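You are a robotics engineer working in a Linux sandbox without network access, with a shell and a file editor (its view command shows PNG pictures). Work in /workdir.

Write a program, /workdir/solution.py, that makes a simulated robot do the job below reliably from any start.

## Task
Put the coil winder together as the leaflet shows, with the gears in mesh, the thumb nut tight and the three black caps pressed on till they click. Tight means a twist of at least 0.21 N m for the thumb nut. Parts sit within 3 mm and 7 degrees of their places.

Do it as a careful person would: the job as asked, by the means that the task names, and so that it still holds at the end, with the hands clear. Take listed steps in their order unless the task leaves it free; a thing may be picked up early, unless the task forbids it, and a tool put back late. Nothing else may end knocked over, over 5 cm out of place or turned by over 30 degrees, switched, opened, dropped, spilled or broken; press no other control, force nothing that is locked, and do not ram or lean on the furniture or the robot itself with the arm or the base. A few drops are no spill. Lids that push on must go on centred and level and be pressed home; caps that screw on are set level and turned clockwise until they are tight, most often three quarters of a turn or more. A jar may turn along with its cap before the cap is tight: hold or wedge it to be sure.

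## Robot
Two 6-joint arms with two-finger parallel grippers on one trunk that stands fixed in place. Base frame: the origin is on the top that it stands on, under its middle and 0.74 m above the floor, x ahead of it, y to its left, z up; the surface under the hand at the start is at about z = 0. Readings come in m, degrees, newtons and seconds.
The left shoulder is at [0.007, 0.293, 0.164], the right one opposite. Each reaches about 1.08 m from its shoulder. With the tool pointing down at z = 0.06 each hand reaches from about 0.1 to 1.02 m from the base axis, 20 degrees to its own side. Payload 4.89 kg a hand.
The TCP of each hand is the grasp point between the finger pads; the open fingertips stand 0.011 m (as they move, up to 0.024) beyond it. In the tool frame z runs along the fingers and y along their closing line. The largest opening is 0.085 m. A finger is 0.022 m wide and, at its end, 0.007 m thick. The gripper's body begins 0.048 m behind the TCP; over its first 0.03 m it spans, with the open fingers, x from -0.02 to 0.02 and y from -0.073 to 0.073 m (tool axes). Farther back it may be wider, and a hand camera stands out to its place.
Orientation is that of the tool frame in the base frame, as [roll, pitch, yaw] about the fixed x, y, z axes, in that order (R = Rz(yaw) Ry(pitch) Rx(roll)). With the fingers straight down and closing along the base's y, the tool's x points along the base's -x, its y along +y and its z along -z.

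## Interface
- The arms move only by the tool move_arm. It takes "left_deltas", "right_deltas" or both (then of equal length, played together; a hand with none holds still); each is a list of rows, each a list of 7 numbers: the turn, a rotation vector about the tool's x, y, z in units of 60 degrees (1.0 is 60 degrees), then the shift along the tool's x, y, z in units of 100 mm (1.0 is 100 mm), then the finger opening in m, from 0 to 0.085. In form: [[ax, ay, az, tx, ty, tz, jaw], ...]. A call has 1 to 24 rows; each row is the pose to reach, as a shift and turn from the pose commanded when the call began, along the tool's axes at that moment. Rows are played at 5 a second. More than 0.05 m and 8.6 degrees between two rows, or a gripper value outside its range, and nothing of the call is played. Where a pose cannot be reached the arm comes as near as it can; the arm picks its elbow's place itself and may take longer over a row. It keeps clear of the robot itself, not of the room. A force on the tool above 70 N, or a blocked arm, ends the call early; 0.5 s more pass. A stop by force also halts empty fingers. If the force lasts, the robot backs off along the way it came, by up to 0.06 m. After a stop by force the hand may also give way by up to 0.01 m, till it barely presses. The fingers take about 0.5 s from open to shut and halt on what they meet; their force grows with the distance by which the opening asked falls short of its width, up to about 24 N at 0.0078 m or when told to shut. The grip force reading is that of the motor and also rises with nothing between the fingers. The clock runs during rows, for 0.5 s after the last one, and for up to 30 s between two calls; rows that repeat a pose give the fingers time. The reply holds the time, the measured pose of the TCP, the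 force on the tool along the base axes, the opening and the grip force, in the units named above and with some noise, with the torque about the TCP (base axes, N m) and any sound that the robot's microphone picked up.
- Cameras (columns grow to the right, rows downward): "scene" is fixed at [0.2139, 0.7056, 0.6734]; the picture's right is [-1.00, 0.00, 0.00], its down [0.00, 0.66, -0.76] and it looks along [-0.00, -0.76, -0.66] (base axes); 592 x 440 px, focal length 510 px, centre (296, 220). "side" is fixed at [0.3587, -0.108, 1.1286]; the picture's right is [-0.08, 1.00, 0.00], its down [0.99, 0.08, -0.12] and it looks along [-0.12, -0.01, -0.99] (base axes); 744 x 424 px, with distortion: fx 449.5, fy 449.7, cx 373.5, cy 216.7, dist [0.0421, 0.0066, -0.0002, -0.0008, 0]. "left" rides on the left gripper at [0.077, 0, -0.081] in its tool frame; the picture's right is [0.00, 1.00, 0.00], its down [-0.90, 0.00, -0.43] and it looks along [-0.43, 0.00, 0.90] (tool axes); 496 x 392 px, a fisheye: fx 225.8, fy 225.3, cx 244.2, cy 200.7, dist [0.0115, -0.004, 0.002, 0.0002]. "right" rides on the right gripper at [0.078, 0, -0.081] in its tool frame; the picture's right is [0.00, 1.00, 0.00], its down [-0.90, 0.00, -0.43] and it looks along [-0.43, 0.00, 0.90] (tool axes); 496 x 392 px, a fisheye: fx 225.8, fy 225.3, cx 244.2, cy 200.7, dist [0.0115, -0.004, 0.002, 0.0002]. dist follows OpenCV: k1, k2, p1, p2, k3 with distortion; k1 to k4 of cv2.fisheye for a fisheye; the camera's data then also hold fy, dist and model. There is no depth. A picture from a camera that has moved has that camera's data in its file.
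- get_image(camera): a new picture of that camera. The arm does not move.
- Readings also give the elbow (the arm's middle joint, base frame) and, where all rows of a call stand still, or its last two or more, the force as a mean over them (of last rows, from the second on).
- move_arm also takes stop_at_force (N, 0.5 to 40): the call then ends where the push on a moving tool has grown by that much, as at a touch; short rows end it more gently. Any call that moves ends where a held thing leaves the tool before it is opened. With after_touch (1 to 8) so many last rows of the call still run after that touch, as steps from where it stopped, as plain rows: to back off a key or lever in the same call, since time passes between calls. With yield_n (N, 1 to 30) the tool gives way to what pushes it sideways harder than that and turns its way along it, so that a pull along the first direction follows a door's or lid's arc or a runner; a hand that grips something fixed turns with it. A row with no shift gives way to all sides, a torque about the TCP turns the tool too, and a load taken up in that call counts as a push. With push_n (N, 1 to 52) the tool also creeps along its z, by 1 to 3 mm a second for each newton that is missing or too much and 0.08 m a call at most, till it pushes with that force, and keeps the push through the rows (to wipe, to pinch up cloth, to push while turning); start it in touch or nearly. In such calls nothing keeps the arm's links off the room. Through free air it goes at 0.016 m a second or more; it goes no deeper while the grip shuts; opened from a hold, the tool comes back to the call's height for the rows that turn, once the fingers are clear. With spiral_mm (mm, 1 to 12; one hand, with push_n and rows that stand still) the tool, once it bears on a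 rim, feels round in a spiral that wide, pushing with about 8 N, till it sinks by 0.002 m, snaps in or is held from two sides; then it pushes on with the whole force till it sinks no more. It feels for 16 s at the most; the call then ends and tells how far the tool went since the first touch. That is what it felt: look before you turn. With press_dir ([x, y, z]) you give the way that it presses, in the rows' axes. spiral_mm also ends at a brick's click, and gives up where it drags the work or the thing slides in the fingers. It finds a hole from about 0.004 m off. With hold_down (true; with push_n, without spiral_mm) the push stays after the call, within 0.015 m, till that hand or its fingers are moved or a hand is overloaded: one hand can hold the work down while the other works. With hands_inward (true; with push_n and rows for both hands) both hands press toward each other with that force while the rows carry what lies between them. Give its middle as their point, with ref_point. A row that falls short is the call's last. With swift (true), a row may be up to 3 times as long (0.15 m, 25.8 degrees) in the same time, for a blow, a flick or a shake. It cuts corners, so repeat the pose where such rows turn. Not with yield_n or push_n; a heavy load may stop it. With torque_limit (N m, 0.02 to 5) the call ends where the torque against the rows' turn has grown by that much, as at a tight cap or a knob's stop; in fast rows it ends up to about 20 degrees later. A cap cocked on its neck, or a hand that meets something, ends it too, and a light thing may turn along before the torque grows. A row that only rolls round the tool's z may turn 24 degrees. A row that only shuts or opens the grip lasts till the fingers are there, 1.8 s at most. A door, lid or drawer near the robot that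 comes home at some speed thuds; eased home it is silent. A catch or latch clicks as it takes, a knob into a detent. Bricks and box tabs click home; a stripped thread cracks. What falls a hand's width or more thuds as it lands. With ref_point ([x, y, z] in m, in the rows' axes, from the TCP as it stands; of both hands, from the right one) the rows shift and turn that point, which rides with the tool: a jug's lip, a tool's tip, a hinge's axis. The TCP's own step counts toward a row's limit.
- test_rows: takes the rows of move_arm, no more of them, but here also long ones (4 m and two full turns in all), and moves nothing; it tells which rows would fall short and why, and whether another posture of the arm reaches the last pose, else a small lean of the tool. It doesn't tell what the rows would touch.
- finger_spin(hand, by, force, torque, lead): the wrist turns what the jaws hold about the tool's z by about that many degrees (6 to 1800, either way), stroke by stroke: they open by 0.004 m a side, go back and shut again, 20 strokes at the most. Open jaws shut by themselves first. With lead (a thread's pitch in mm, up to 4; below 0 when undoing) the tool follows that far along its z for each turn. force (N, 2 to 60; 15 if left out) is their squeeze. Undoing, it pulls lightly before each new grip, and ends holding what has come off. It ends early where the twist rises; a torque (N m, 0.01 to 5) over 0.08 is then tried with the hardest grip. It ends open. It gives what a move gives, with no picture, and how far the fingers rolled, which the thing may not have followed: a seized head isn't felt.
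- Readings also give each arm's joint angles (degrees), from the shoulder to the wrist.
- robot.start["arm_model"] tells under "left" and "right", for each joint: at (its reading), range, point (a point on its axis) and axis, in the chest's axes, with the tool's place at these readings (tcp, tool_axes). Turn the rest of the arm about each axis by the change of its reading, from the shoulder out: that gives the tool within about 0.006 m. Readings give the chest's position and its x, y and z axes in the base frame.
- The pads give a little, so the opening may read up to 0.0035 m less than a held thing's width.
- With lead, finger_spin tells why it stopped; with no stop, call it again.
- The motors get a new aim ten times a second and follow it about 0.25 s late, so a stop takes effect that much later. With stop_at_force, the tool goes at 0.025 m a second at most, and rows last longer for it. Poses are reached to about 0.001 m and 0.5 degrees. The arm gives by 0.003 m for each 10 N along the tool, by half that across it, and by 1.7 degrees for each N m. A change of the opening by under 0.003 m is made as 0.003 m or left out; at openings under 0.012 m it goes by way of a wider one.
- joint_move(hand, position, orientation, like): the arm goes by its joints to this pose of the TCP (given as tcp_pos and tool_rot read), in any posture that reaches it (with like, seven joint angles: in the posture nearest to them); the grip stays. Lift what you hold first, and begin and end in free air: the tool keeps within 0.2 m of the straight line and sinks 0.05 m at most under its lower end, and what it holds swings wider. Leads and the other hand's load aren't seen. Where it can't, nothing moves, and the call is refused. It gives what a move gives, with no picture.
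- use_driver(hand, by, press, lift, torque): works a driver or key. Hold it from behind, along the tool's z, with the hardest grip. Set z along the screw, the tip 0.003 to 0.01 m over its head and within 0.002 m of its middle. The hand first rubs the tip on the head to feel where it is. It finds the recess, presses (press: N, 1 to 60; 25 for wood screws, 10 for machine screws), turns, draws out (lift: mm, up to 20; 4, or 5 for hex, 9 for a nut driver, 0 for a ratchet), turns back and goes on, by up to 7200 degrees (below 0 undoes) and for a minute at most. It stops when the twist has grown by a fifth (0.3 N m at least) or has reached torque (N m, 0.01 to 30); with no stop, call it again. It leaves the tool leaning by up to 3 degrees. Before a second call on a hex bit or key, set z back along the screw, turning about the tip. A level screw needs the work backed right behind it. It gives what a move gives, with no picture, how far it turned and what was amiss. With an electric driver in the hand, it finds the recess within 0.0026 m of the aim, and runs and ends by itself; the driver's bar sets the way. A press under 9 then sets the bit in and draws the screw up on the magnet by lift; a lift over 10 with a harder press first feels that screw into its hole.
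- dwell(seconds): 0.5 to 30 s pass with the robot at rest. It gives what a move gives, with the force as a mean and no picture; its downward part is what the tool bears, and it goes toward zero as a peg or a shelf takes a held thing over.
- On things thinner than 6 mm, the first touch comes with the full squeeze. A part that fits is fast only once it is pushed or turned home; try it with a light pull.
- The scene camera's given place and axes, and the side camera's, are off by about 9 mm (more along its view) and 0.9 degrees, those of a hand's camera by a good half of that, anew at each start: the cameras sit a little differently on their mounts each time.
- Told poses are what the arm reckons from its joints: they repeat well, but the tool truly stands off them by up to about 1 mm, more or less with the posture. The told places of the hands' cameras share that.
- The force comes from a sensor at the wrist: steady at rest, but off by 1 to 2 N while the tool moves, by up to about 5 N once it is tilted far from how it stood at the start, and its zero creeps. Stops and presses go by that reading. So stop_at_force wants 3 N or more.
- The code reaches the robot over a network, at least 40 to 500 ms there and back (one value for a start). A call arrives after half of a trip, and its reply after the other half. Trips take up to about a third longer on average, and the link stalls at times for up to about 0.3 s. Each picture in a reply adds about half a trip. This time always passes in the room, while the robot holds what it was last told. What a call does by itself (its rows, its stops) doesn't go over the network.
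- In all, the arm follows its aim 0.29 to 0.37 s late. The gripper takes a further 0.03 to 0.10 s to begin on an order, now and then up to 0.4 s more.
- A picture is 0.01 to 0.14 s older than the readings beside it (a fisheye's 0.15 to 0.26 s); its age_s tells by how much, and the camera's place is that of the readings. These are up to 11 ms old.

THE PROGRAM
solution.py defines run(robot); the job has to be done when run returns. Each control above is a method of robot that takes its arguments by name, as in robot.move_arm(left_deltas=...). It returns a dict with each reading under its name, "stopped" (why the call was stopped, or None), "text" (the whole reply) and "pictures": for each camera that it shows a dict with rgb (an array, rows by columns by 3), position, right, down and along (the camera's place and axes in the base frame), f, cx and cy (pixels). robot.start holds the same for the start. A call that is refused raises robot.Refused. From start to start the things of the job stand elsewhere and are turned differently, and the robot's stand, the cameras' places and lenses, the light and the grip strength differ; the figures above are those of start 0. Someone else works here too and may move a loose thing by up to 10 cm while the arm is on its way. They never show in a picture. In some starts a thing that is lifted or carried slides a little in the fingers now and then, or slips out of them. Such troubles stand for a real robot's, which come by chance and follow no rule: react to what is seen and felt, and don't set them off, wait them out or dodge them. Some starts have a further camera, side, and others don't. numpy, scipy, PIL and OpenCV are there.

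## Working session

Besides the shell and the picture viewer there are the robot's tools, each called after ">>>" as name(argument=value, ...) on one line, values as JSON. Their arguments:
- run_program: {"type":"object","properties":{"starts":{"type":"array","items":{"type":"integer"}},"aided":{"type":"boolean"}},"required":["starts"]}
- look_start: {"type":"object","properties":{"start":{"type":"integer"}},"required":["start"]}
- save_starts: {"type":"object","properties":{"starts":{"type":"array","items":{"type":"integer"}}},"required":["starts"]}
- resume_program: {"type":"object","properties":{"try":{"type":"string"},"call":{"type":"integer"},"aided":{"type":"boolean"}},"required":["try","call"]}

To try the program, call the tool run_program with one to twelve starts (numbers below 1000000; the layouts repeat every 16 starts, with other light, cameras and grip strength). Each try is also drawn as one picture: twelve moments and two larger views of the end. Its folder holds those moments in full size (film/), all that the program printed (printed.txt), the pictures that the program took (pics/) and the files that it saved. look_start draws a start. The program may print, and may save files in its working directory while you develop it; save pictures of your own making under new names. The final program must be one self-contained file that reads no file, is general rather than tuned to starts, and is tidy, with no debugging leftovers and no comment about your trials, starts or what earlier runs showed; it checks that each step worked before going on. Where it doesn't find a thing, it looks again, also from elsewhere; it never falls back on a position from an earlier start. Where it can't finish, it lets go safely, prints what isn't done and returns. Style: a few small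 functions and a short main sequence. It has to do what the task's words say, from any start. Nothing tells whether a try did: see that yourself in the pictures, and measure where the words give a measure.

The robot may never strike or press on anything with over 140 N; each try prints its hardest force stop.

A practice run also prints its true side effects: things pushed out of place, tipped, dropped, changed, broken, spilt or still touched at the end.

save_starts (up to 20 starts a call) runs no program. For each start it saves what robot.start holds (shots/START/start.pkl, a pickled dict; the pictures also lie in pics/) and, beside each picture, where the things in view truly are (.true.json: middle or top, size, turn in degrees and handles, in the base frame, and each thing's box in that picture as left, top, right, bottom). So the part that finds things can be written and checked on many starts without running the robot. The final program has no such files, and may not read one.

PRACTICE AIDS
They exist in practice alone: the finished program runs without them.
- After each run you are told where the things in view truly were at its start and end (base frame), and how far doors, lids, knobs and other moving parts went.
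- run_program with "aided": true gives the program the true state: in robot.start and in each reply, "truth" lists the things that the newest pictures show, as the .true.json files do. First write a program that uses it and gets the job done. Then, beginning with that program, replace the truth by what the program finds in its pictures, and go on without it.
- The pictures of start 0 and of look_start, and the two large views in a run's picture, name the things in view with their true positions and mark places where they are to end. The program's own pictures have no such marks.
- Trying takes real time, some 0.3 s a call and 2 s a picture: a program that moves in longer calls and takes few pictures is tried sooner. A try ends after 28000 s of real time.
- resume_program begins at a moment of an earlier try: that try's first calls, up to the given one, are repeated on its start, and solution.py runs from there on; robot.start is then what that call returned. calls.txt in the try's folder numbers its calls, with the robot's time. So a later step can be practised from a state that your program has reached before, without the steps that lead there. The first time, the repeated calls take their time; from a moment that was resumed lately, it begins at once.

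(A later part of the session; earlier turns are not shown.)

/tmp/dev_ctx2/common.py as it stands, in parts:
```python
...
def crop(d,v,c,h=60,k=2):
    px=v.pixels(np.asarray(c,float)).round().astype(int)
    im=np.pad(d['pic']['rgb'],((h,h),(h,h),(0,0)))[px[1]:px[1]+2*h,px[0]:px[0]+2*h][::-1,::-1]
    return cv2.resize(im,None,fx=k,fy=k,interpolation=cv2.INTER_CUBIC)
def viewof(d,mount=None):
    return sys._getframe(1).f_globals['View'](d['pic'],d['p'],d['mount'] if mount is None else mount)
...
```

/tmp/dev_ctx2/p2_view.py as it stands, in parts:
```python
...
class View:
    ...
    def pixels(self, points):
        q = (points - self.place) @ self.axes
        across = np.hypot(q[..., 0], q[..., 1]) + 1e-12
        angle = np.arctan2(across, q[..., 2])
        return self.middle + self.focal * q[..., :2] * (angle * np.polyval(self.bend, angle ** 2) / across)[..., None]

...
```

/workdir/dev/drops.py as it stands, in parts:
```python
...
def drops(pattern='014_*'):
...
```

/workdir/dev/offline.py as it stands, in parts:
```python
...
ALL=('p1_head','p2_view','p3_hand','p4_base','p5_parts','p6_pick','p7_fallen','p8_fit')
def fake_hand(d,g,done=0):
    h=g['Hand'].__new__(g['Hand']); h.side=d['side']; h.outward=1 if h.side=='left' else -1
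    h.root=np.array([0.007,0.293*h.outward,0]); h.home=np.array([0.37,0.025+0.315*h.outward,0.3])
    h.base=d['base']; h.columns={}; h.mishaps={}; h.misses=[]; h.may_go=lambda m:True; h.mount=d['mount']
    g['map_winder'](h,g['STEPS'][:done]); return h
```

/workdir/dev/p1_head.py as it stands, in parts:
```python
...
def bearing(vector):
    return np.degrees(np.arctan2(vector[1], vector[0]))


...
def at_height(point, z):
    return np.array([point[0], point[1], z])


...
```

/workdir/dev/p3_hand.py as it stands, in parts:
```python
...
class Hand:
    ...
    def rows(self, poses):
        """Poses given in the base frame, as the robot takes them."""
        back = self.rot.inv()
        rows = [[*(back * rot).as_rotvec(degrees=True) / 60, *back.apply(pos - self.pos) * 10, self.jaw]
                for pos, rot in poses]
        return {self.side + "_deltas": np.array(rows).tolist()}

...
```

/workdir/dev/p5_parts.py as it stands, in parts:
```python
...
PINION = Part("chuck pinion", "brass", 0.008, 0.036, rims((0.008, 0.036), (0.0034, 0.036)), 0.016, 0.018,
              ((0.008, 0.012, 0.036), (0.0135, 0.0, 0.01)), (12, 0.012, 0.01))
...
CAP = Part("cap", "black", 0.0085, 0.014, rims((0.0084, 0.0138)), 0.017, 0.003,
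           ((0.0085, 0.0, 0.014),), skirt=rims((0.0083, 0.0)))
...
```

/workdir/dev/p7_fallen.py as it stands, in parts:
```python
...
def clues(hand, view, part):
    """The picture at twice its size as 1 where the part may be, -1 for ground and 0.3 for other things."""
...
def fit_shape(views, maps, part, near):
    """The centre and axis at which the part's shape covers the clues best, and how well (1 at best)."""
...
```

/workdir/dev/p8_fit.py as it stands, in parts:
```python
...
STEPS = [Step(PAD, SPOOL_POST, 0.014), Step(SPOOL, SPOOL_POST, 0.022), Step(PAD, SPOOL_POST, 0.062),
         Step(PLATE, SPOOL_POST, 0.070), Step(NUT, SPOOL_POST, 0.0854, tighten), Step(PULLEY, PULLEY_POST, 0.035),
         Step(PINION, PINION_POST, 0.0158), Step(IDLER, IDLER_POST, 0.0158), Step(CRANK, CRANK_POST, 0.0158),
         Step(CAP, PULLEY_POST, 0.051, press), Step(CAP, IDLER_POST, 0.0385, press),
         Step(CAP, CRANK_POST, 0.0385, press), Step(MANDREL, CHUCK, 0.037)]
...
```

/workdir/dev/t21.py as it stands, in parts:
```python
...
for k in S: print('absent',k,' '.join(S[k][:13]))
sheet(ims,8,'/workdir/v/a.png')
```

```bash
cd /workdir/dev; cat p7_fallen.py p8_fit.py spy.py
```

```text
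# ---------------------------------------------------------------- parts that have fallen

def drum(radius, bottom, top):
    return np.r_[circle(radius, bottom, 20)[0], circle(radius, top, 20)[0]]


def silhouette(drums, shape):
    mask = np.zeros(shape, np.uint8)
    for pixels in np.round(16 * drums).astype(np.int32):
        cv2.fillConvexPoly(mask, cv2.convexHull(pixels), 1, shift=4)
    return mask


def clues(hand, view, part):
    """The picture at twice its size as 1 where the part may be, -1 for ground and 0.3 for other things."""
    pixels = np.stack(np.meshgrid(*(np.arange(2 * size) / 2 for size in view.rgb.shape[1::-1])), -1)
    colours = cv2.GaussianBlur(view.colours(pixels), (0, 0), 1.2)
    known = np.array([[x, y, 0.0] + drum(radius + 0.001, min(DECK, top / 2), top)
                      for x, y, radius, top in hand.columns.values()])
    own = painted(colours, "grey" if part in (SPOOL, MANDREL) else part.paint)
    own &= silhouette(2 * view.pixels(known), own.shape) == 0
    return (np.where(own, 1.0, np.where(painted(colours, "ground"), -1.0, 0.3)) * view.free(pixels)).astype(np.float32)


def sample(picture, pixels):
    return map_coordinates(picture, 2 * np.moveaxis(pixels, -1, 0)[::-1], order=0)


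def strays(hand, part):
    """Places of patches in the part's colour that belong to nothing known, those near the mishap first."""
    mishap, tried = hand.mishaps.get(part, hand.base), []
    for view in outlooks(hand, mishap):
        for pose, merit in loose(view, HOLDER, hand.base, 0.3, 0.002)[:1]:
            if merit > 0.35 and off_base(hand, view, HOLDER, pose):
                hand.columns.update(holder=(*pose[:2], 0.033, 0.018), pin=(*pose[:2], 0.007, 0.06))
        points, _, seen = view.plan(at_height(view.place, 0.012), 0.4, 0.002)
        flat = np.moveaxis(points, -1, 0)
        sought = seen & (flat[0] > 0.09) & (apart(flat, hand.root) > 0.14) & (apart(flat, hand.root) < 0.75)
        own = sample(clues(hand, view, part), view.pixels(points)) > 0.9
        found = list(patches(points, own, sought, part.body[0][0], 0.0, 0.2))
        for centre, score in sorted(found, key=lambda patch: apart(patch[0], mishap) - 0.3 * patch[1])[:4]:
            if (painted(ring(view, centre, 0.06, 0.0), "ground").mean() > 0.5
                    and all(apart(centre, other) > 0.02 for other in tried)):
                tried.append(centre)
                note("stray", centre.round(3), round(score, 2))
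                yield centre


def views_round(hand, centre):
    """Close pictures of a place from three sides, as far as the hand gets round it."""
    outward = bearing(centre - hand.root)
    station = hand.root + max(apart(centre, hand.root), 0.3) * heading(outward)
    hand.jaw, views = OPEN, []
    for yaw in outward + np.array([-115, 0, 115, 60, -60]):
        places = [station - 0.02 * heading(yaw) + z * UP for z in (0.065, 0.09, 0.115, CLEAR)]
        pos = next(place for place in places if hand.room(place, yaw, 0.0, OPEN) > 0.008 or place is places[-1])
        if (len(views) < 3 and share_of(hand.survey, "white", pos * [1, 1, 0], yaw, (-0.13, -0.07), 0.03) < 0.4
                and hand.can_reach(at_height(pos, CLEAR), yaw, 0.0)
                and hand.may_go([[*at_height(pos, CLEAR), yaw, 0.0], [*pos, yaw, 0.0]])):
            hand.travel(pos, yaw)
            views.append(hand.look())
    return views


def fit_shape(views, maps, part, near):
    """The centre and axis at which the part's shape covers the clues best, and how well (1 at best)."""
    radius, bottom, top = part.body[0]
    shape = np.array([drum(*cylinder) for cylinder in part.body]) - (bottom + top) / 2 * UP
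    ticks = np.arange(-0.024, 0.025, 0.002)
    grid = at_height(near, 0.0) + np.array(list(product(ticks, ticks, np.arange(0.004, 0.06, 0.002))))
    centre = grid[np.argmax(sum(sample(cv2.GaussianBlur(clue, (0, 0), 1400 * radius), view.pixels(grid))
                                for view, clue in zip(views, maps)))]
    corners = [np.maximum(2 * view.pixels(centre) - 150, 0).astype(int) for view in views]
    crops = [clue[y:y + 300, x:x + 300] for clue, (x, y) in zip(maps, corners)]

    def cover(x):
        points = centre + 0.01 * x[:3] + shape @ Rotation.from_rotvec([*x[3:], 0.0]).as_matrix().T
        return [silhouette(2 * view.pixels(points) - corner, crop.shape)
                for view, corner, crop in zip(views, corners, crops)]

    def cost(x):
        return -sum(cv2.mean(crop, mask)[0] * cv2.countNonZero(mask) for crop, mask in zip(crops, cover(x)))

    def refine(x, size, count):
        simplex = x + size * np.eye(6, 5)
        return minimize(cost, x, method="Nelder-Mead", options={"initial_simplex": simplex, "maxfev": count}).x

    starts = [np.r_[0, 0, 0, np.radians(tilt) * heading(yaw)[:2]]
              for tilt, every in ((10, 120), (50, 30), (90, 20), (130, 30), (170, 120)) for yaw in range(0, 360, every)]
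    rough = sorted((refine(x, 0.3, 60) for x in sorted(starts, key=cost)[:12]), key=cost)
    best = min((refine(refine(x, 0.2, 120), 0.1, 120) for x in rough[:4]), key=cost)
    merits = [cv2.mean(crop, mask)[0] - np.mean(crop[cv2.dilate(mask, np.ones((21, 21)))
                                                     > cv2.dilate(mask, np.ones((7, 7)))] > 0.9)
              for crop, mask in zip(crops, cover(best))]
    return centre + 0.01 * best[:3], Rotation.from_rotvec([*best[3:], 0.0]).apply(UP), np.mean(merits)


def bore_shows(views, centre, end):
    """How much darker than its rim the middle of a cap's end face is, in the pictures that face it."""
    frame = Rotation.align_vectors([end], [UP])[0]
    contrasts = []
    for view in views:
        sight = view.place - centre
        if sight @ end > 0.3 * np.linalg.norm(sight):
            middle, rim = (view.colours(view.pixels(centre + frame.apply(rims(*circles)[0])))[:, 1] for circles in
                           (((0.001, 0.007), (0.002, 0.007), (0.003, 0.007)), ((0.0062, 0.007),)))
            contrasts.append(1.0 - np.percentile(middle, 20) / np.median(rim))
    note("bore", end.round(1), np.round(contrasts, 2))
    return max(contrasts, default=0.22)


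def examine(hand, part, near):
    """The centre and the axis (from foot to top) of a part that lies near here in any way, or None."""
    views = views_round(hand, near)
    if len(views) < 2:
        return None
    centre, axis, merit = fit_shape(views, [clues(hand, view, part) for view in views], part, near)
    if part in REVERSIBLE:
        axis *= np.sign(axis[2])
    elif part is CAP:
        axis *= np.sign(bore_shows(views, centre, -axis) - bore_shows(views, centre, axis)) or 1.0
    elif part in (IDLER, CRANK) and abs(axis[2]) > 0.35:
        on_mat = share_of(hand.survey, "mat", at_height(centre, 0.0), 0.0, (-0.04, 0.04), 0.04) > 0.95
        inverted = abs(axis[2]) < 0.9 or (on_mat and centre[2] > 0.011)
        axis *= np.sign(axis[2]) * (-1.0 if inverted else 1.0)
    note("lie", centre.round(4), "tilt", round(np.degrees(np.arccos(axis[2]))), "to", round(bearing(axis)), "merit", round(merit, 2))
    return (centre, axis, views[0]) if merit > 0.3 else None


def slant_of(part, axis, yaw, lean):
    """The lean that stands a part with this axis upright, once it is taken at this yaw and lean."""
    tilt = np.degrees(np.arctan2(axis @ heading(yaw), axis[2]))
    return MOST_LEAN + wrap(lean - tilt - MOST_LEAN, 180.0 if part in REVERSIBLE and abs(tilt) > 45 else 360.0)


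def seize(hand, part, centre, axis, view):
    """Takes a fallen part, if it can in such a way that leaning the hand will stand it up."""
    radius, bottom, top = part.body[0]

    def span(yaw):
        crooked = abs(axis @ heading(yaw + 90))
        return 2 * radius * np.sqrt(1 - crooked ** 2) + (top - bottom) * crooked

    def grasp(yaw, lean, depth=0.002):
        return centre + tool(yaw, lean).apply([np.clip(0.003 + lean / 4000, 0.0, 0.008), 0.0,
                                               depth - fingertips(span(yaw))])

    def drawback(yaw, lean):
        crooked = abs(axis @ heading(yaw + 90))
        short = abs(slant_of(part, axis, yaw, lean) - 30.0) - 30.0
        blocked = lean < 0 and share_of(hand.survey, "ground", at_height(centre, 0.0), yaw, (-0.15, -0.05), 0.04) < 0.97
        gap = min(hand.room(grasp(yaw, lean), yaw, lean, span(yaw) + 0.012), 0.002)
        return (min(crooked, 1.3 - crooked if len(part.body) == 1 else 1.0) * (0.6 if part is CAP else 2.0)
                + 0.01 * max(short - (10.0 if part is MANDREL else 30.0), 0.0) ** 0.8 + 0.004 * abs(lean) + 9 * blocked
                - 300 * gap + missed(hand, centre, yaw) + 0.5 * clutter(view, centre, span(yaw), yaw))

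    yaws = bearing(axis) + np.arange(-360, 361, 15)
    options = [(yaw, lean) for yaw in yaws for lean in (-24, -16, 0, 8, 16, 24, 32, 44)
               if hand.can_reach(at_height(centre, 0.1), yaw, lean)]
    yaw, lean = first_free(hand, grasp, sorted(options, key=lambda option: drawback(*option)))
    note("seize", round(yaw), lean, "slant", round(slant_of(part, axis, yaw, lean)), "drawback", round(drawback(yaw, lean), 2))
    hand.jaw = min(span(yaw) + 0.012, OPEN)
    back = -tool(yaw, lean).apply(UP)
    hand.travel(grasp(yaw, lean) + 0.05 * back, yaw, lean)
    hand.misses.append((centre, yaw))
    if hand.touch(grasp(yaw, lean, 0.007), lean):
        hand.go(hand.pos + 0.0015 * back, yaw, lean)
    if (hand.pos - grasp(yaw, lean)) @ back > 0.006 or not close_on(hand, part, min(span(yaw), 2 * radius)):
        raise Trouble("the fingers did not get hold of it")
    hand.misses.pop()
    hand.part, hand.slant, hand.askew = part, slant_of(part, axis, yaw, lean), -35.0
    hand.load = (hand.rot.inv().apply(centre - hand.pos) * [1, 0, 1]
                 - (bottom + top) / 2 * tool(0.0, hand.slant).inv().apply(UP))


def righted(hand, part):
    """Finds fallen parts and stands them up on a bare spot; a mandrel, which cannot stand, is kept in the hand."""
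    for place in strays(hand, part):
        for turns in range(6):
            lie = examine(hand, part, place)
            if lie is None:
                break
            centre, axis, _ = lie
            if axis[2] > 0.9 and (turns or part is MANDREL):
                yield centre
                break
            seize(hand, part, *lie)
            if part is MANDREL and 0 < hand.slant < 80:
                yield centre
            place = put_down(hand)


def pick(hand, part):
    """Finds the part and takes it; after a mishap it is first looked at from all sides."""
    searches = [standing(hand, HOLDER if part is MANDREL else part), righted(hand, part)]
    for pose in chain(*searches[::-1 if part in hand.mishaps else 1]):
        if not hand.part:
            take_upright(hand, part, pose)
        if hand.part:
            return
    raise Trouble("it was not found")


# ---------------------------------------------------------------- fitting parts

SPOOL_POST = (-0.0976, 0.0, 0.088)            # tips of the posts on the base
PULLEY_POST = (-0.0356, -0.022, 0.059)
PINION_POST = (0.0162, 0.0, 0.030)
IDLER_POST = (0.0467, 0.0, 0.046)
CRANK_POST = (0.0912, 0.0, 0.046)
CHUCK = (0.0162, 0.0, 0.0518)
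TABS = ((-0.146, 0.0, 0.005), (0.146, 0.0, 0.005))


@dataclass
class Step:
    part: Part
    post: tuple
    seat: float                   # height of the part's foot once it is set on
    finish: object = None         # what has to be done to it then


def over(hand, step, z, yaw):
    """Where the TCP has to be for the held part's foot to stand over its post at this height."""
    return at_height(hand.on_base(step.post), z) - tool(yaw, hand.slant).apply(hand.load)


def line_up(hand, step):
    yaw = wrap(hand.base[3] - hand.askew)
    back_out(hand)
    hand.travel(over(hand, step, step.post[2] + 0.012, yaw), yaw, hand.slant)


def mesh(hand, step):
    """Turns a gear to and fro under a light push until its teeth have dropped between its neighbour's."""
    yaw = hand.yaw
    for aside in (20, -20, 25, -25, 25, -25):
        if hand.foot[2] > step.seat + 0.007:
            hand.move(hand.pos, yaw + aside, pace=0.35, push_n=3)
            note("foot", round(hand.foot[2], 4))
    hand.touch(over(hand, step, step.seat - 0.003, hand.yaw))
    if hand.foot[2] > step.seat + 0.007:
        raise Trouble("its teeth did not mesh")
    if step.part is CRANK:
        hand.move(over(hand, step, hand.foot[2] + 0.0005, yaw), yaw, pace=0.5)


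def lower(hand, step):
    """Slides the held part down its post, feeling for the bore if it bears on the tip, and lets it go."""
    entered = max(step.post[2] - 0.005, step.seat + 0.0015)
    goal = over(hand, step, step.seat - 0.003, hand.yaw)
    hand.touch(at_height(goal, max(goal[2], step.post[2] - 0.045)), hand.slant)
    note("foot", round(hand.foot[2], 4), "seat", step.seat)
    for width in (4, 8):
        if hand.foot[2] > entered:
            hand.still(push_n=8, spiral_mm=width, press_dir=hand.rot.inv().apply(-UP).tolist())
            note("foot", round(hand.foot[2], 4))
    if hand.foot[2] > entered:
        raise Trouble("it did not go on")
    if step.part in (IDLER, CRANK):
        mesh(hand, step)
    release(hand)


def on_post(hand, step):
    """The height of the part's foot on its post, or None if it is not there."""
    part, post = step.part, hand.on_base(step.post)
    above = at_height(post, max(post[2] + 0.045 + 0.02 * (part in (SPOOL, MANDREL)), 0.11))
    hand.jaw = OPEN
    if abs(hand.lean) > 2:
        back_out(hand)
    hand.travel(above, hand.base[3] + 180, height=above[2] if apart(above, hand.pos) < 0.01 else CLEAR)
    view = hand.look()
    if part in (CAP, MANDREL):
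        dark = painted(ring(view, at_height(post, step.seat), 0.004, part.face - 0.008), "black").mean()
        note("on post", round(dark, 2))
        return step.seat if dark > 0.65 else None
    sights = []
    for z in np.arange(step.seat - 0.008 * (part is NUT), post[2] + 0.001, 0.003):
        pose, _, share = settle(view, part.rims, np.r_[post[:2], z, 0.0], (2.5, 1.5), (0.0005, 0.0005, 0.002, 0.001))
        if share > 0.25 and painted(ring(view, pose, 0.7 * part.radius, part.face), part.paint).mean() > 0.72:
            sights.append((share, pose[2]))
    note("on post", np.round(max(sights, default=(0, 0)), 4), "seat", step.seat)
    return max(sights, default=(0.0, None))[1]


def tighten(hand, step, height):
    """Spins the nut down its thread until the wrist feels the twist."""
    take(hand, NUT, at_height(hand.on_base(step.post), height), hand.yaw, 0.0)
    hand.part, hand.jaw = None, NUT.width + 0.014
    for _ in range(6):
        stopped = hand.read(hand.robot.finger_spin(hand=hand.side, by=1800, force=24, torque=0.3, lead=1.5))
        if stopped:
            break
        hand.move(at_height(hand.on_base(step.post), hand.pos[2]))
    release(hand)
    if "torque asked" not in str(stopped) or (on_post(hand, step) or 1.0) > 0.0805:
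        raise Trouble("it is not tight")


def press(hand, step, height):
    """Presses the cap with shut fingertips, harder and harder until it clicks."""
    hand.grip(0.0)
    top = at_height(hand.on_base(step.post), height + CAP.face + fingertips(0.0))
    hand.go(top + 0.008 * UP)
    hand.touch(top - 0.004 * UP)
    note("cap top off", round(hand.pos[2] - top[2], 4))
    for force in (15, 30, 48):
        if not hand.clicks:
            hand.still(7, push_n=force)
    note("cap top off", round(hand.pos[2] - top[2], 4), hand.clicks)
    hand.rise(hand.pos[2] + LIFT)
    if not hand.clicks:
        raise Trouble("it did not click")


STEPS = [Step(PAD, SPOOL_POST, 0.014), Step(SPOOL, SPOOL_POST, 0.022), Step(PAD, SPOOL_POST, 0.062),
         Step(PLATE, SPOOL_POST, 0.070), Step(NUT, SPOOL_POST, 0.0854, tighten), Step(PULLEY, PULLEY_POST, 0.035),
         Step(PINION, PINION_POST, 0.0158), Step(IDLER, IDLER_POST, 0.0158), Step(CRANK, CRANK_POST, 0.0158),
         Step(CAP, PULLEY_POST, 0.051, press), Step(CAP, IDLER_POST, 0.0385, press),
         Step(CAP, CRANK_POST, 0.0385, press), Step(MANDREL, CHUCK, 0.037)]


def map_winder(hand, done):
    """Notes the posts with their washers, the tabs and the parts that are on so far as things in the way."""
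    posts = (SPOOL_POST, PULLEY_POST, PINION_POST, IDLER_POST, CRANK_POST)
    columns = [(post, 0.004, post[2]) for post in posts] + [(post, 0.008, 0.016) for post in posts]
    columns += [(tab, 0.016, tab[2]) for tab in TABS]
    columns += [(step.post, radius, min(step.seat + top, 0.094)) for step in done for radius, _, top in step.part.body]
    columns += [(np.add(step.post, [0.018, 0, 0]), 0.008, 0.054) for step in done if step.part is CRANK]
    hand.columns.update(enumerate((*hand.on_base(place)[:2], radius, top) for place, radius, top in columns))


def let_go(hand):
    """Sets down what the hand still holds and comes clear."""
    if hand.part and hand.width > hand.jaw + 0.0005:
        hand.mishaps[hand.part] = put_down(hand)
    else:
        release(hand)
        back_out(hand)


def fit(hand, step):
    """Does one step of the leaflet, going by what the hand's camera shows on the post after each move."""
    hand.clicks = 0
    for attempt in range(12):
        try:
            if hand.part or hand.pos[2] < 0.1 or abs(hand.lean) > 2:
                let_go(hand)
            height = on_post(hand, step) if attempt else None
            if height is None:
                if attempt:
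                    hand.mishaps.setdefault(step.part, hand.pos)
                pick(hand, step.part)
                line_up(hand, step)
                lower(hand, step)
            elif height > step.seat + 0.0085:
                take(hand, step.part, at_height(hand.on_base(step.post), height), hand.yaw, 0.0)
                lower(hand, step)
            else:
                return step.finish and step.finish(hand, step, height)
        except Trouble as trouble:
            print(f"{step.part.name}: {trouble}")
            note("TROUBLE", step.part.name, trouble)
            hand.mishaps[step.part] = hand.pos
    raise Trouble(f"the {step.part.name} could not be fitted")


def run(robot):
    left, right = Hand(robot, "left"), Hand(robot, "right")
    left.park()
    right.park()
    for hand in (right, left):
        find_base(hand)
        note(hand.side, hand.mount, hand.base)
        hand.park()
    for count, step in enumerate(STEPS):
        robot.tag = step.part.name
        note("STEP", step.part.name)
        hand = left if step.part in REVERSIBLE else right
        if step.part is PINION:
            left.park()
        map_winder(hand, STEPS[:count])
        try:
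            fit(hand, step)
        except Trouble as trouble:
            print("not done:", trouble)
            note("GAVE UP", trouble)
    right.park()


import pickle, time as _time
np.set_printoptions(suppress=True, linewidth=200, precision=4)
_LOG = open('log.txt', 'w')
def note(*a):
    print('#', *a, file=_LOG, flush=True)
class Spy:
    def __init__(self, robot):
        self.r, self.start, self.Refused, self.n, self.truth, self.hands, self.tag = robot, robot.start, robot.Refused, 0, {}, {}, ''
    def __getattr__(self, name):
        f = getattr(self.r, name)
        def call(**k):
            import sys
            self.n += 1
            fr = sys._getframe(1); who = []
            while fr and fr.f_code.co_name not in ('run', 'job', 'main'):
                if fr.f_code.co_name not in ('play', '_hand_play', 'move', 'go', 'still', '<listcomp>', '<genexpr>', '<lambda>'): who.append(fr.f_code.co_name)
                fr = fr.f_back
            r = f(**k)
            side = k.get('camera') or k.get('hand') or ('left' if 'left_deltas' in k else 'right' if 'right_deltas' in k else self.side)
            self.side = side
            opts = {a: b for a, b in k.items() if 'deltas' not in a and a not in ('camera', 'hand')}
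            if name == 'get_image':
                h = self.hands.get(side)
                pickle.dump(dict(pic=r['pictures'][side], p=h.pos, R=h.rot.as_matrix(), truth=r.get('truth'), w=h.width, mount=h.mount, side=side, base=h.base, load=h.load, who=who, tag=self.tag), open(f'{self.n:03d}.pkl', 'wb'))
                new = []
                for t in r.get('truth') or []:
                    key = (t['name'], tuple(t['centre']), t['tilt'])
                    if key not in self.truth and self.truth: new.append(f"{t['name']} {[round(c*1e3) for c in t['centre']]} yaw {t['yaw']} tilt {t['tilt']}")
                for t in r.get('truth') or []: self.truth[t['name'], tuple(t['centre']), t['tilt']] = 1
                print(f"{self.n} {side[0]} LOOK {'<'.join(who[1:3])} {'; '.join(new)}", file=_LOG, flush=True)
            elif name != 'test_rows':
                extra = ' '.join(l for l in r['text'].split('\n') if not l.startswith(('left_', 'right_', 'chest', 'time_s', 'head pan', 'left joints', 'right joints')))
                import re
                extra = re.sub(r'(hardest press of base, trunk or arm so far: 0 N )?stops so far: \d+(, the hardest at \d+ N)?', '', extra)
                e = r[side + '_tool_rot']; R = Rotation.from_euler('xyz', e, degrees=True)
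                print(f"{self.n} {side[0]} {r['time_s']:.0f}s {'<'.join(who[:2])} {name if name != 'move_arm' else ''}{opts or ''} p={(np.array(r[side + '_tcp_pos']) * 1e3).round(1)} y={wrap(bearing(R.apply([0, 1, 0])) - 90):.1f} t={np.degrees(np.arccos(min(1, -R.apply(UP)[2]))):.1f} F={r[side + '_contact_force']} Tz={r[side + '_ft_torque'][2]} w={r[side + '_gripper_width'] * 1e3:.1f} g={r[side + '_gripper_force']} {extra.replace('the commanded pose', '').replace('the force on the tool changed by as much as was asked;  now lies on the row', 'FORCE').replace(chr(39) + 's line, as far along as the tool got', '')[:400]}", file=_LOG, flush=True)
            return r
        return call
def _elbow(h, pos, rot):
    back = -rot.apply(UP); wrist = pos + 0.242 * back - h.root; reach = np.hypot(*wrist[:2])
    ahead = heading(bearing(wrist) + h.outward * np.degrees(np.arcsin(min(1, 0.134 / reach))))
    tilt = np.arctan2(back @ ahead, back[2])
    out, up = wrist @ ahead - 0.1 * np.cos(tilt), wrist[2] - 0.164 + 0.1 * np.sin(tilt)
    span = np.hypot(out, up)
    return h.outward * 0.425 * np.cos(np.arctan2(up, out) + np.arccos(min((0.425 ** 2 + span ** 2 - 0.392 ** 2) / (0.85 * span), 1.0))) * ahead[1]
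_play = Hand.play
def _hand_play(self, poses, **o):
    e = max(_elbow(self, *p) for p in poses)
    if e > 0.062 and self.side == 'right': note('ELBOW', round(e, 3), self.robot.n + 1)
    return _play(self, poses, **o)
Hand.play = _hand_play
_init = Hand.__init__
def _hand_init(self, robot, side):
    _init(self, robot, side); robot.hands[side] = self
Hand.__init__ = _hand_init
_run = run
def run(robot):
    _run(Spy(robot))
```

```bash
cd /workdir/dev; cat common.py drops.py offline.py t24.py t18.py e9.py notes.sh; ls /workdir /workdir/runs
```

```text
import sys,pickle,json,glob,os,time; sys.path.insert(0,'/workdir/dev')
from show import *
np.set_printoptions(suppress=True,precision=4,linewidth=200)
STARTS=[1,2,3,4,5,6,8,9,10,11,13,15]
def use(*names):
    g=sys._getframe(1).f_globals
    for f in names or ('p1_head','p2_view','p3_hand','p4_base','p5_parts'): exec(compile(open(f'/workdir/dev/{f}.py').read(),f,'exec'),g)
def crop(d,v,c,h=60,k=2):
    px=v.pixels(np.asarray(c,float)).round().astype(int)
    im=np.pad(d['pic']['rgb'],((h,h),(h,h),(0,0)))[px[1]:px[1]+2*h,px[0]:px[0]+2*h][::-1,::-1]
    return cv2.resize(im,None,fx=k,fy=k,interpolation=cv2.INTER_CUBIC)
def viewof(d,mount=None):
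    return sys._getframe(1).f_globals['View'](d['pic'],d['p'],d['mount'] if mount is None else mount)
def overlay(d,v,c,outlines,h=40,k=6,col=(0,255,0)):
    px=v.pixels(np.asarray(c,float)).round().astype(int)
    im=np.pad(d['pic']['rgb'],((h,h),(h,h),(0,0)))[px[1]:px[1]+2*h,px[0]:px[0]+2*h]
    im=cv2.resize(im,None,fx=k,fy=k,interpolation=cv2.INTER_CUBIC)
    for P in outlines:
        for q in (v.pixels(P)-px+h+0.5)*k: cv2.circle(im,(int(q[0]),int(q[1])),1,col,-1)
    return im[::-1,::-1]
def truth(d,name): return [t for t in d['truth'] if t['name']==name]
from common import *
import re,ast
def drops(pattern='014_*'):
    out=[]
    for run in sorted(glob.glob('/workdir/runs/'+pattern)):
        cur=None; last=None
        for l in open(run+'/log.txt'):
            m=re.match(r'(\d+) . LOOK',l)
            if m:
                last=load(f'{run}/{int(m[1]):03d}.pkl')
                if cur: cur['views'].append(last)
            if l.startswith('# STEP'): cur=None
            if l.startswith('# DROPPED'):
                t=ast.literal_eval(l[l.index('{'):]); cur=dict(run=run[-6:],t=t,outlook=last,views=[],tag=last['tag']); out.append(cur)
    return out
from drops import *
ALL=('p1_head','p2_view','p3_hand','p4_base','p5_parts','p6_pick','p7_fallen','p8_fit')
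def fake_hand(d,g,done=0):
    h=g['Hand'].__new__(g['Hand']); h.side=d['side']; h.outward=1 if h.side=='left' else -1
    h.root=np.array([0.007,0.293*h.outward,0]); h.home=np.array([0.37,0.025+0.315*h.outward,0.3])
    h.base=d['base']; h.columns={}; h.mishaps={}; h.misses=[]; h.may_go=lambda m:True; h.mount=d['mount']
    g['map_winder'](h,g['STEPS'][:done]); return h
from offline import *
use(*ALL)
def note(*a): print('   ',*a,end='')
PARTS={s.part.name:s.part for s in STEPS}
for run in sorted(glob.glob('/workdir/runs/013_*')):
    seen=set()
    for f in sorted(glob.glob(run+'/*.pkl')):
        d=load(f)
        if 'outlooks' in d['who'] and (d['side'],d['tag']) in (('left','pressure plate'),('right','idler gear'),('right','mandrel')) and d['tag'] not in seen:
            seen.add(d['tag'])
            h=fake_hand(d,globals(),[s.part.name for s in STEPS].index(d['tag'])); h.survey=viewof(d)
            t0=time.time(); bare_spot(h)
    print('',run[-7:],d['base'][:2].round(2),round(time.time()-t0,1))
from drops import *
use(); use('lie')
ims=[]; rng=np.random.default_rng(0)
for D in drops():
    if len(D['views'])<2: continue
    part=PARTS[D['tag']]; t=D['t']
    ds=D['views'] if len(D['views'])<4 else [D['views'][i] for i in (0,2,4 if len(D['views'])>4 else 3)]
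    views=[viewof(d) for d in ds]
    t0=time.time()
    c,a,m=fit_lie(views,part,at_height(np.array(t['centre'])+rng.uniform(-.008,.008,3),0.012))
    mid=np.mean(part.body[0][1:]); H=max(b[2] for b in part.body); H={'crank gear':.038}.get(part.name,H)
    e=(c+a*(H/2-mid)-t['centre'])*1e3
    print(D['run'],D['tag'][:8],len(views),'tilt',t['tilt'],'->',round(np.degrees(np.arccos(a[2]))),'az',round(bearing(a)),'err',e.round(1),'merit',round(m,2),round(time.time()-t0,1))

def run(robot):
    rng = np.random.default_rng(int(abs(robot.start['left_tcp_pos'][0]) * 1e4))
    left, right = Hand(robot, "left"), Hand(robot, "right")
    left.park(); right.park()
    for hand in (right, left):
        find_base(hand); hand.park()
    NAMES = {'spool': 'wire spool', 'cap': 'push cap', 'mandrel': 'winding mandrel'}
    for k, step in enumerate(STEPS):
        if k == 2: continue
        robot.tag = step.part.name
        note("STEP", step.part.name)
        hand = left if step.part in (PAD, SPOOL, PLATE, NUT, PULLEY) else right
        if step.part is PINION: left.park()
        try:
            pick(hand, step.part)
            hand.rise(CLEAR)
            goal = at_height(hand.on_base(step.post), CLEAR)
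            share = rng.uniform(0.45, 1.0)
            lean = rng.choice([0, 0, 25, 45]) if step.part not in (SPOOL,) else 0
            start = hand.pos + (goal - hand.pos) * max(share - 0.3, 0)
            hand.go(start, lean=float(lean))
            n = 4
            poses = [(hand.pos + (goal - hand.pos) / np.linalg.norm(goal - hand.pos) * 0.025 * (i + 1), hand.rot) for i in range(n)]
            rows = hand.rows(poses)
            for r in rows[hand.side + '_deltas']: r[6] = min(hand.width + 0.004, OPEN)
            hand.read(robot.move_arm(**rows))
            lost = hand.pos.copy()
            hand.part, hand.load, hand.jaw = None, np.zeros(3), OPEN
            hand.travel(np.array([max(lost[0], 0.36), lost[1], 0.30]), 0.0)
            r = robot.get_image(camera=hand.side)
            same = [t for t in r['truth'] if t['name'] == NAMES.get(step.part.name, step.part.name)]
            t = min(same, key=lambda t: apart(t['centre'], lost))
            c = np.array(t['centre'])
            note('DROPPED', step.part.name, 'lean', lean, 'at', lost.round(3), '->', t)
            out = bearing(c - hand.root)
            for aside in (0, -60, -120, 60, 120):
                pos = at_height(c - 0.04 * heading(out + aside), 0.11)
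                if hand.can_reach(pos, out + aside, 0) and hand.may_go([[*at_height(pos, CLEAR), out + aside, 0], [*pos, out + aside, 0]]):
                    hand.travel(pos, out + aside, height=0.11 if hand.pos[2] < 0.12 else CLEAR)
                    hand.look()
        except Trouble as trouble:
            note('TROUBLE', trouble)
            release(hand); back_out(hand)
    right.park()
#!/bin/bash
# notes.sh run-folder : the notes of a try, one line a step
grep -v "^# outlook\|^# hover\|^# clutter" $1/log.txt | grep -h "^#\|heard\|leant\|left the\|blocked\|out of reach" | sed -E 's/^([0-9]+) . [0-9]+s .*(heard: [a-z, ]+|leant.*N|left the tool|blocked|out of reach).*/# @\1 \2/; s/np.float64//g; s/np.float32//g; s/seat 0.[0-9]+//' | tr -d '\n' | sed 's/# STEP/\n/g; s/# /|/g; s/  */ /g; s/, /,/g'; echo
/workdir:
dev
pics
runs
shots
solution.py
start0
v

/workdir/runs:
002_start0
003_start0
004_start0
005_start0
006_start0
007_start1
007_start10
007_start11
007_start13
007_start15
007_start2
007_start3
007_start4
007_start5
007_start6
007_start8
007_start9
008_start1
009_start1
009_start10
010_start1
010_start10
011_start10
012_start0
012_start1
012_start10
012_start4
013_start10
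013_start11
013_start17
013_start2
013_start26
013_start3
013_start33
013_start5
013_start6
013_start7
013_start8
013_start9
014_start1
014_start5
014_start7
014_start8
```

```bash
cd /workdir/dev; cat > t25.py <<'EOF'
from offline import *
use(*ALL)
def note(*a): print('   ',*a,end='')
PARTS={s.part.name:s.part for s in STEPS}
rng=np.random.default_rng(0)
for D in drops():
    part=PARTS[D['tag']]; t=D['t']
    if len(D['views'])<2: print(D['run'],D['tag'],'few views', t['centre']); continue
    ds=D['views'] if len(D['views'])<4 else [D['views'][i] for i in (0,2,4 if len(D['views'])>4 else 3)]
    views=[viewof(d) for d in ds]
    h=fake_hand(ds[0],globals(),0)
    t0=time.time()
    c,a,m=fit_shape(views,[clues(h,v,part) for v in views],part,at_height(np.array(t['centre'])+rng.uniform(-.008,.008,3),0.012))
    mid=np.mean(part.body[0][1:]); H=max(b[2] for b in part.body); H={'crank gear':.038}.get(part.name,H)
    e=(c+a*(H/2-mid)-t['centre'])*1e3
    print(D['run'],D['tag'][:8],len(views),'tilt',t['tilt'],'->',round(np.degrees(np.arccos(a[2]))),'az',round(bearing(a)),'err',e.round(1),'merit',round(m,2),round(time.time()-t0,1),'at',np.round(t['centre'],3))
EOF
python t25.py
```

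```text
start1 brake pa 3 tilt 0 -> 178 az 33 err [-0.9 -0.2  1. ] merit 0.89 0.9 at [0.358 0.211 0.004]
start1 spool 3 tilt 15 -> 15 az -105 err [-0.   0.1 -1.1] merit 0.84 0.9 at [0.337 0.3   0.03 ]
start1 thumb nut few views [0.231, 0.139, 0.008]
start1 idler ge 3 tilt 0 -> 9 az 10 err [-0.1  0.4  0.4] merit 0.87 0.8 at [0.234 0.053 0.01 ]
start1 crank ge 3 tilt 145 -> 144 az 109 err [ 0.1  0.8 -0.9] merit 0.91 0.9 at [ 0.384 -0.301  0.012]
start1 cap 3 tilt 90 -> 24 az 11 err [-11.2  21.7   2.8] merit 0.41 0.7 at [0.241 0.022 0.008]
start1 cap 3 tilt 90 -> 131 az 25 err [-5.9 20.5 -0.7] merit 0.38 0.7 at [0.241 0.022 0.008]
start1 cap 3 tilt 90 -> 143 az -118 err [-6.8 21.8 -0.6] merit 0.39 0.7 at [0.241 0.022 0.008]
start1 mandrel 3 tilt 90 -> 90 az -53 err [ 1.5  7.  -8. ] merit 0.39 0.7 at [ 0.329 -0.053  0.021]
start5 brake pa 3 tilt 0 -> 4 az 167 err [-0.3  0.3  2.4] merit 0.88 0.8 at [0.249 0.001 0.004]
start5 spool 3 tilt 0 -> 2 az 131 err [ 0.6 -0.7 -0.6] merit 0.83 0.9 at [0.335 0.128 0.02 ]
start5 pressure 3 tilt 161 -> 16 az 122 err [-1.1 -0.4  0.7] merit 0.56 0.7 at [0.319 0.089 0.009]
start5 guide pu 3 tilt 0 -> 176 az -26 err [0.3 0.9 2.9] merit 0.85 0.8 at [0.232 0.037 0.007]
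start5 chuck pi 3 tilt 101 -> 179 az -101 err [-0.2 -6.3 -7.9] merit 0.55 0.7 at [ 0.39  -0.221  0.012]
start5 idler gear few views [0.275, -0.265, 0.014]
start5 crank ge 3 tilt 0 -> 9 az -44 err [ 2.1 -1.7  0.1] merit 0.82 0.9 at [ 0.437 -0.295  0.023]
start5 cap 3 tilt 90 -> 143 az -24 err [-27.2  22.8  54.4] merit 0.15 0.7 at [ 0.428 -0.225  0.008]
start5 cap 3 tilt 90 -> 115 az 143 err [0.8 1.2 0.6] merit 0.55 0.7 at [ 0.428 -0.225  0.008]
start5 cap 3 tilt 90 -> 56 az -175 err [-2.4 -0.2  3.1] merit 0.44 0.7 at [ 0.391 -0.172  0.008]
start5 mandrel 3 tilt 90 -> 91 az 3 err [ 0.4  0.2 -0.8] merit 0.44 0.7 at [ 0.437 -0.1    0.007]
start7 brake pad few views [0.222, 0.098, 0.004]
start7 spool 3 tilt 9 -> 9 az -164 err [-0.4  0.1 -0.6] merit 0.94 0.9 at [0.377 0.282 0.028]
start7 pressure 3 tilt 0 -> 19 az -103 err [ 0.1 -0.7  2. ] merit 0.77 0.7 at [0.333 0.239 0.008]
start7 thumb nu 3 tilt 0 -> 45 az -64 err [ 2.6 -1.7  2.3] merit 0.6 0.7 at [0.328 0.24  0.02 ]
start7 guide pu 3 tilt 0 -> 176 az 86 err [ 0.3 -0.3  1.4] merit 0.81 0.8 at [0.246 0.066 0.007]
start7 chuck pi 3 tilt 0 -> 1 az 25 err [-0.5 -0.3  1.5] merit 0.42 0.7 at [0.238 0.004 0.018]
start7 idler ge 3 tilt 170 -> 172 az 22 err [-0.9  0.3 -0.2] merit 0.67 0.8 at [ 0.258 -0.063  0.012]
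start7 crank ge 3 tilt 17 -> 167 az 28 err [  5.1   6.  -27.9] merit 0.75 0.9 at [ 0.276 -0.217  0.03 ]
start8 brake pa 3 tilt 160 -> 19 az 81 err [ 0.5 -0.5  0.3] merit 0.89 0.8 at [0.31  0.227 0.014]
start8 spool 3 tilt 10 -> 9 az 0 err [ 0.3 -0.  -0.3] merit 0.81 0.8 at [0.454 0.27  0.028]
start8 pressure 3 tilt 61 -> 61 az -95 err [-0.4  0.6  1.1] merit 0.57 0.7 at [0.376 0.195 0.016]
start8 guide pulley few views [0.224, 0.247, 0.017]
start8 chuck pi 3 tilt 102 -> 53 az 20 err [1.7 0.3 2.8] merit 0.52 0.7 at [0.132 0.068 0.012]
start8 idler ge 3 tilt 0 -> 171 az -152 err [-1.4 -0.2 -8.1] merit 0.89 0.8 at [ 0.238 -0.004  0.01 ]
start8 crank gear few views [0.289, -0.345, 0.023]
start8 cap 3 tilt 90 -> 65 az -169 err [  6.8 -19.7  -0.9] merit 0.31 0.7 at [0.226 0.026 0.008]
start8 cap 3 tilt 131 -> 63 az -174 err [-7.3 -3.   4.4] merit 0.52 0.7 at [0.236 0.018 0.017]
start8 cap 3 tilt 90 -> 63 az -49 err [-0.4  1.3  0.8] merit 0.45 0.7 at [ 0.313 -0.136  0.008]
start8 mandrel 3 tilt 90 -> 90 az 64 err [ 0.4  0.4 -1.1] merit 0.52 0.7 at [ 0.45  -0.016  0.007]
```

```bash
cd /workdir/dev; cat show.py; cat > t26.py <<'EOF'
from offline import *
use(*ALL)
def note(*a): print('   ',*a,end='')
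PARTS={s.part.name:s.part for s in STEPS}
rng=np.random.default_rng(0); rows=[]
for D in drops():
    part=PARTS[D['tag']]; t=D['t']
    if len(D['views'])<2 or part not in (CAP,PINION): continue
    ds=D['views'] if len(D['views'])<4 else [D['views'][i] for i in (0,2,4 if len(D['views'])>4 else 3)]
    views=[viewof(d) for d in ds]
    h=fake_hand(ds[0],globals(),0)
    maps=[clues(h,v,part) for v in views]
    ims=[]
    for d,v,m in zip(ds,views,maps):
        ims.append(crop(d,v,t['centre'],h=40,k=3))
        px=(2*v.pixels(np.array(t['centre']))).round().astype(int)
        c=np.pad(m,80)[px[1]:px[1]+160,px[0]:px[0]+160][::-1,::-1]
        ims.append(cv2.resize(np.repeat(((c+1)*127).astype(np.uint8)[...,None],3,2),(240,240)))
    rows.append(np.hstack(ims)); print(D['run'],D['tag'],t['centre'],t['tilt'])
cv2.imwrite('/workdir/v/a.png',np.vstack([rows[i] for i in (0,3,4,5,8,9)])[...,::-1])
EOF
python t26.py
```

```text
import pickle, sys, numpy as np, cv2
from PIL import Image
def load(f): return pickle.load(open(f,'rb'))
def sheet(ims, cols, out, scale=1):
    h=max(i.shape[0] for i in ims); w=max(i.shape[1] for i in ims)
    rows=(len(ims)+cols-1)//cols
    S=np.zeros((rows*h,cols*w,3),np.uint8)
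    for k,i in enumerate(ims):
        if i.ndim==2: i=np.dstack([i]*3)
        S[(k//cols)*h:(k//cols)*h+i.shape[0],(k%cols)*w:(k%cols)*w+i.shape[1]]=i
    if scale!=1: S=cv2.resize(S,None,fx=scale,fy=scale,interpolation=cv2.INTER_CUBIC)
    Image.fromarray(S).save(out)
start1 cap [0.241, 0.022, 0.008] 90
start1 cap [0.241, 0.022, 0.008] 90
start1 cap [0.241, 0.022, 0.008] 90
start5 chuck pinion [0.39, -0.221, 0.012] 101
start5 cap [0.428, -0.225, 0.008] 90
start5 cap [0.428, -0.225, 0.008] 90
start5 cap [0.391, -0.172, 0.008] 90
start7 chuck pinion [0.238, 0.004, 0.018] 0
start8 chuck pinion [0.132, 0.068, 0.012] 102
start8 cap [0.226, 0.026, 0.008] 90
start8 cap [0.236, 0.018, 0.017] 131
start8 cap [0.313, -0.136, 0.008] 90
```

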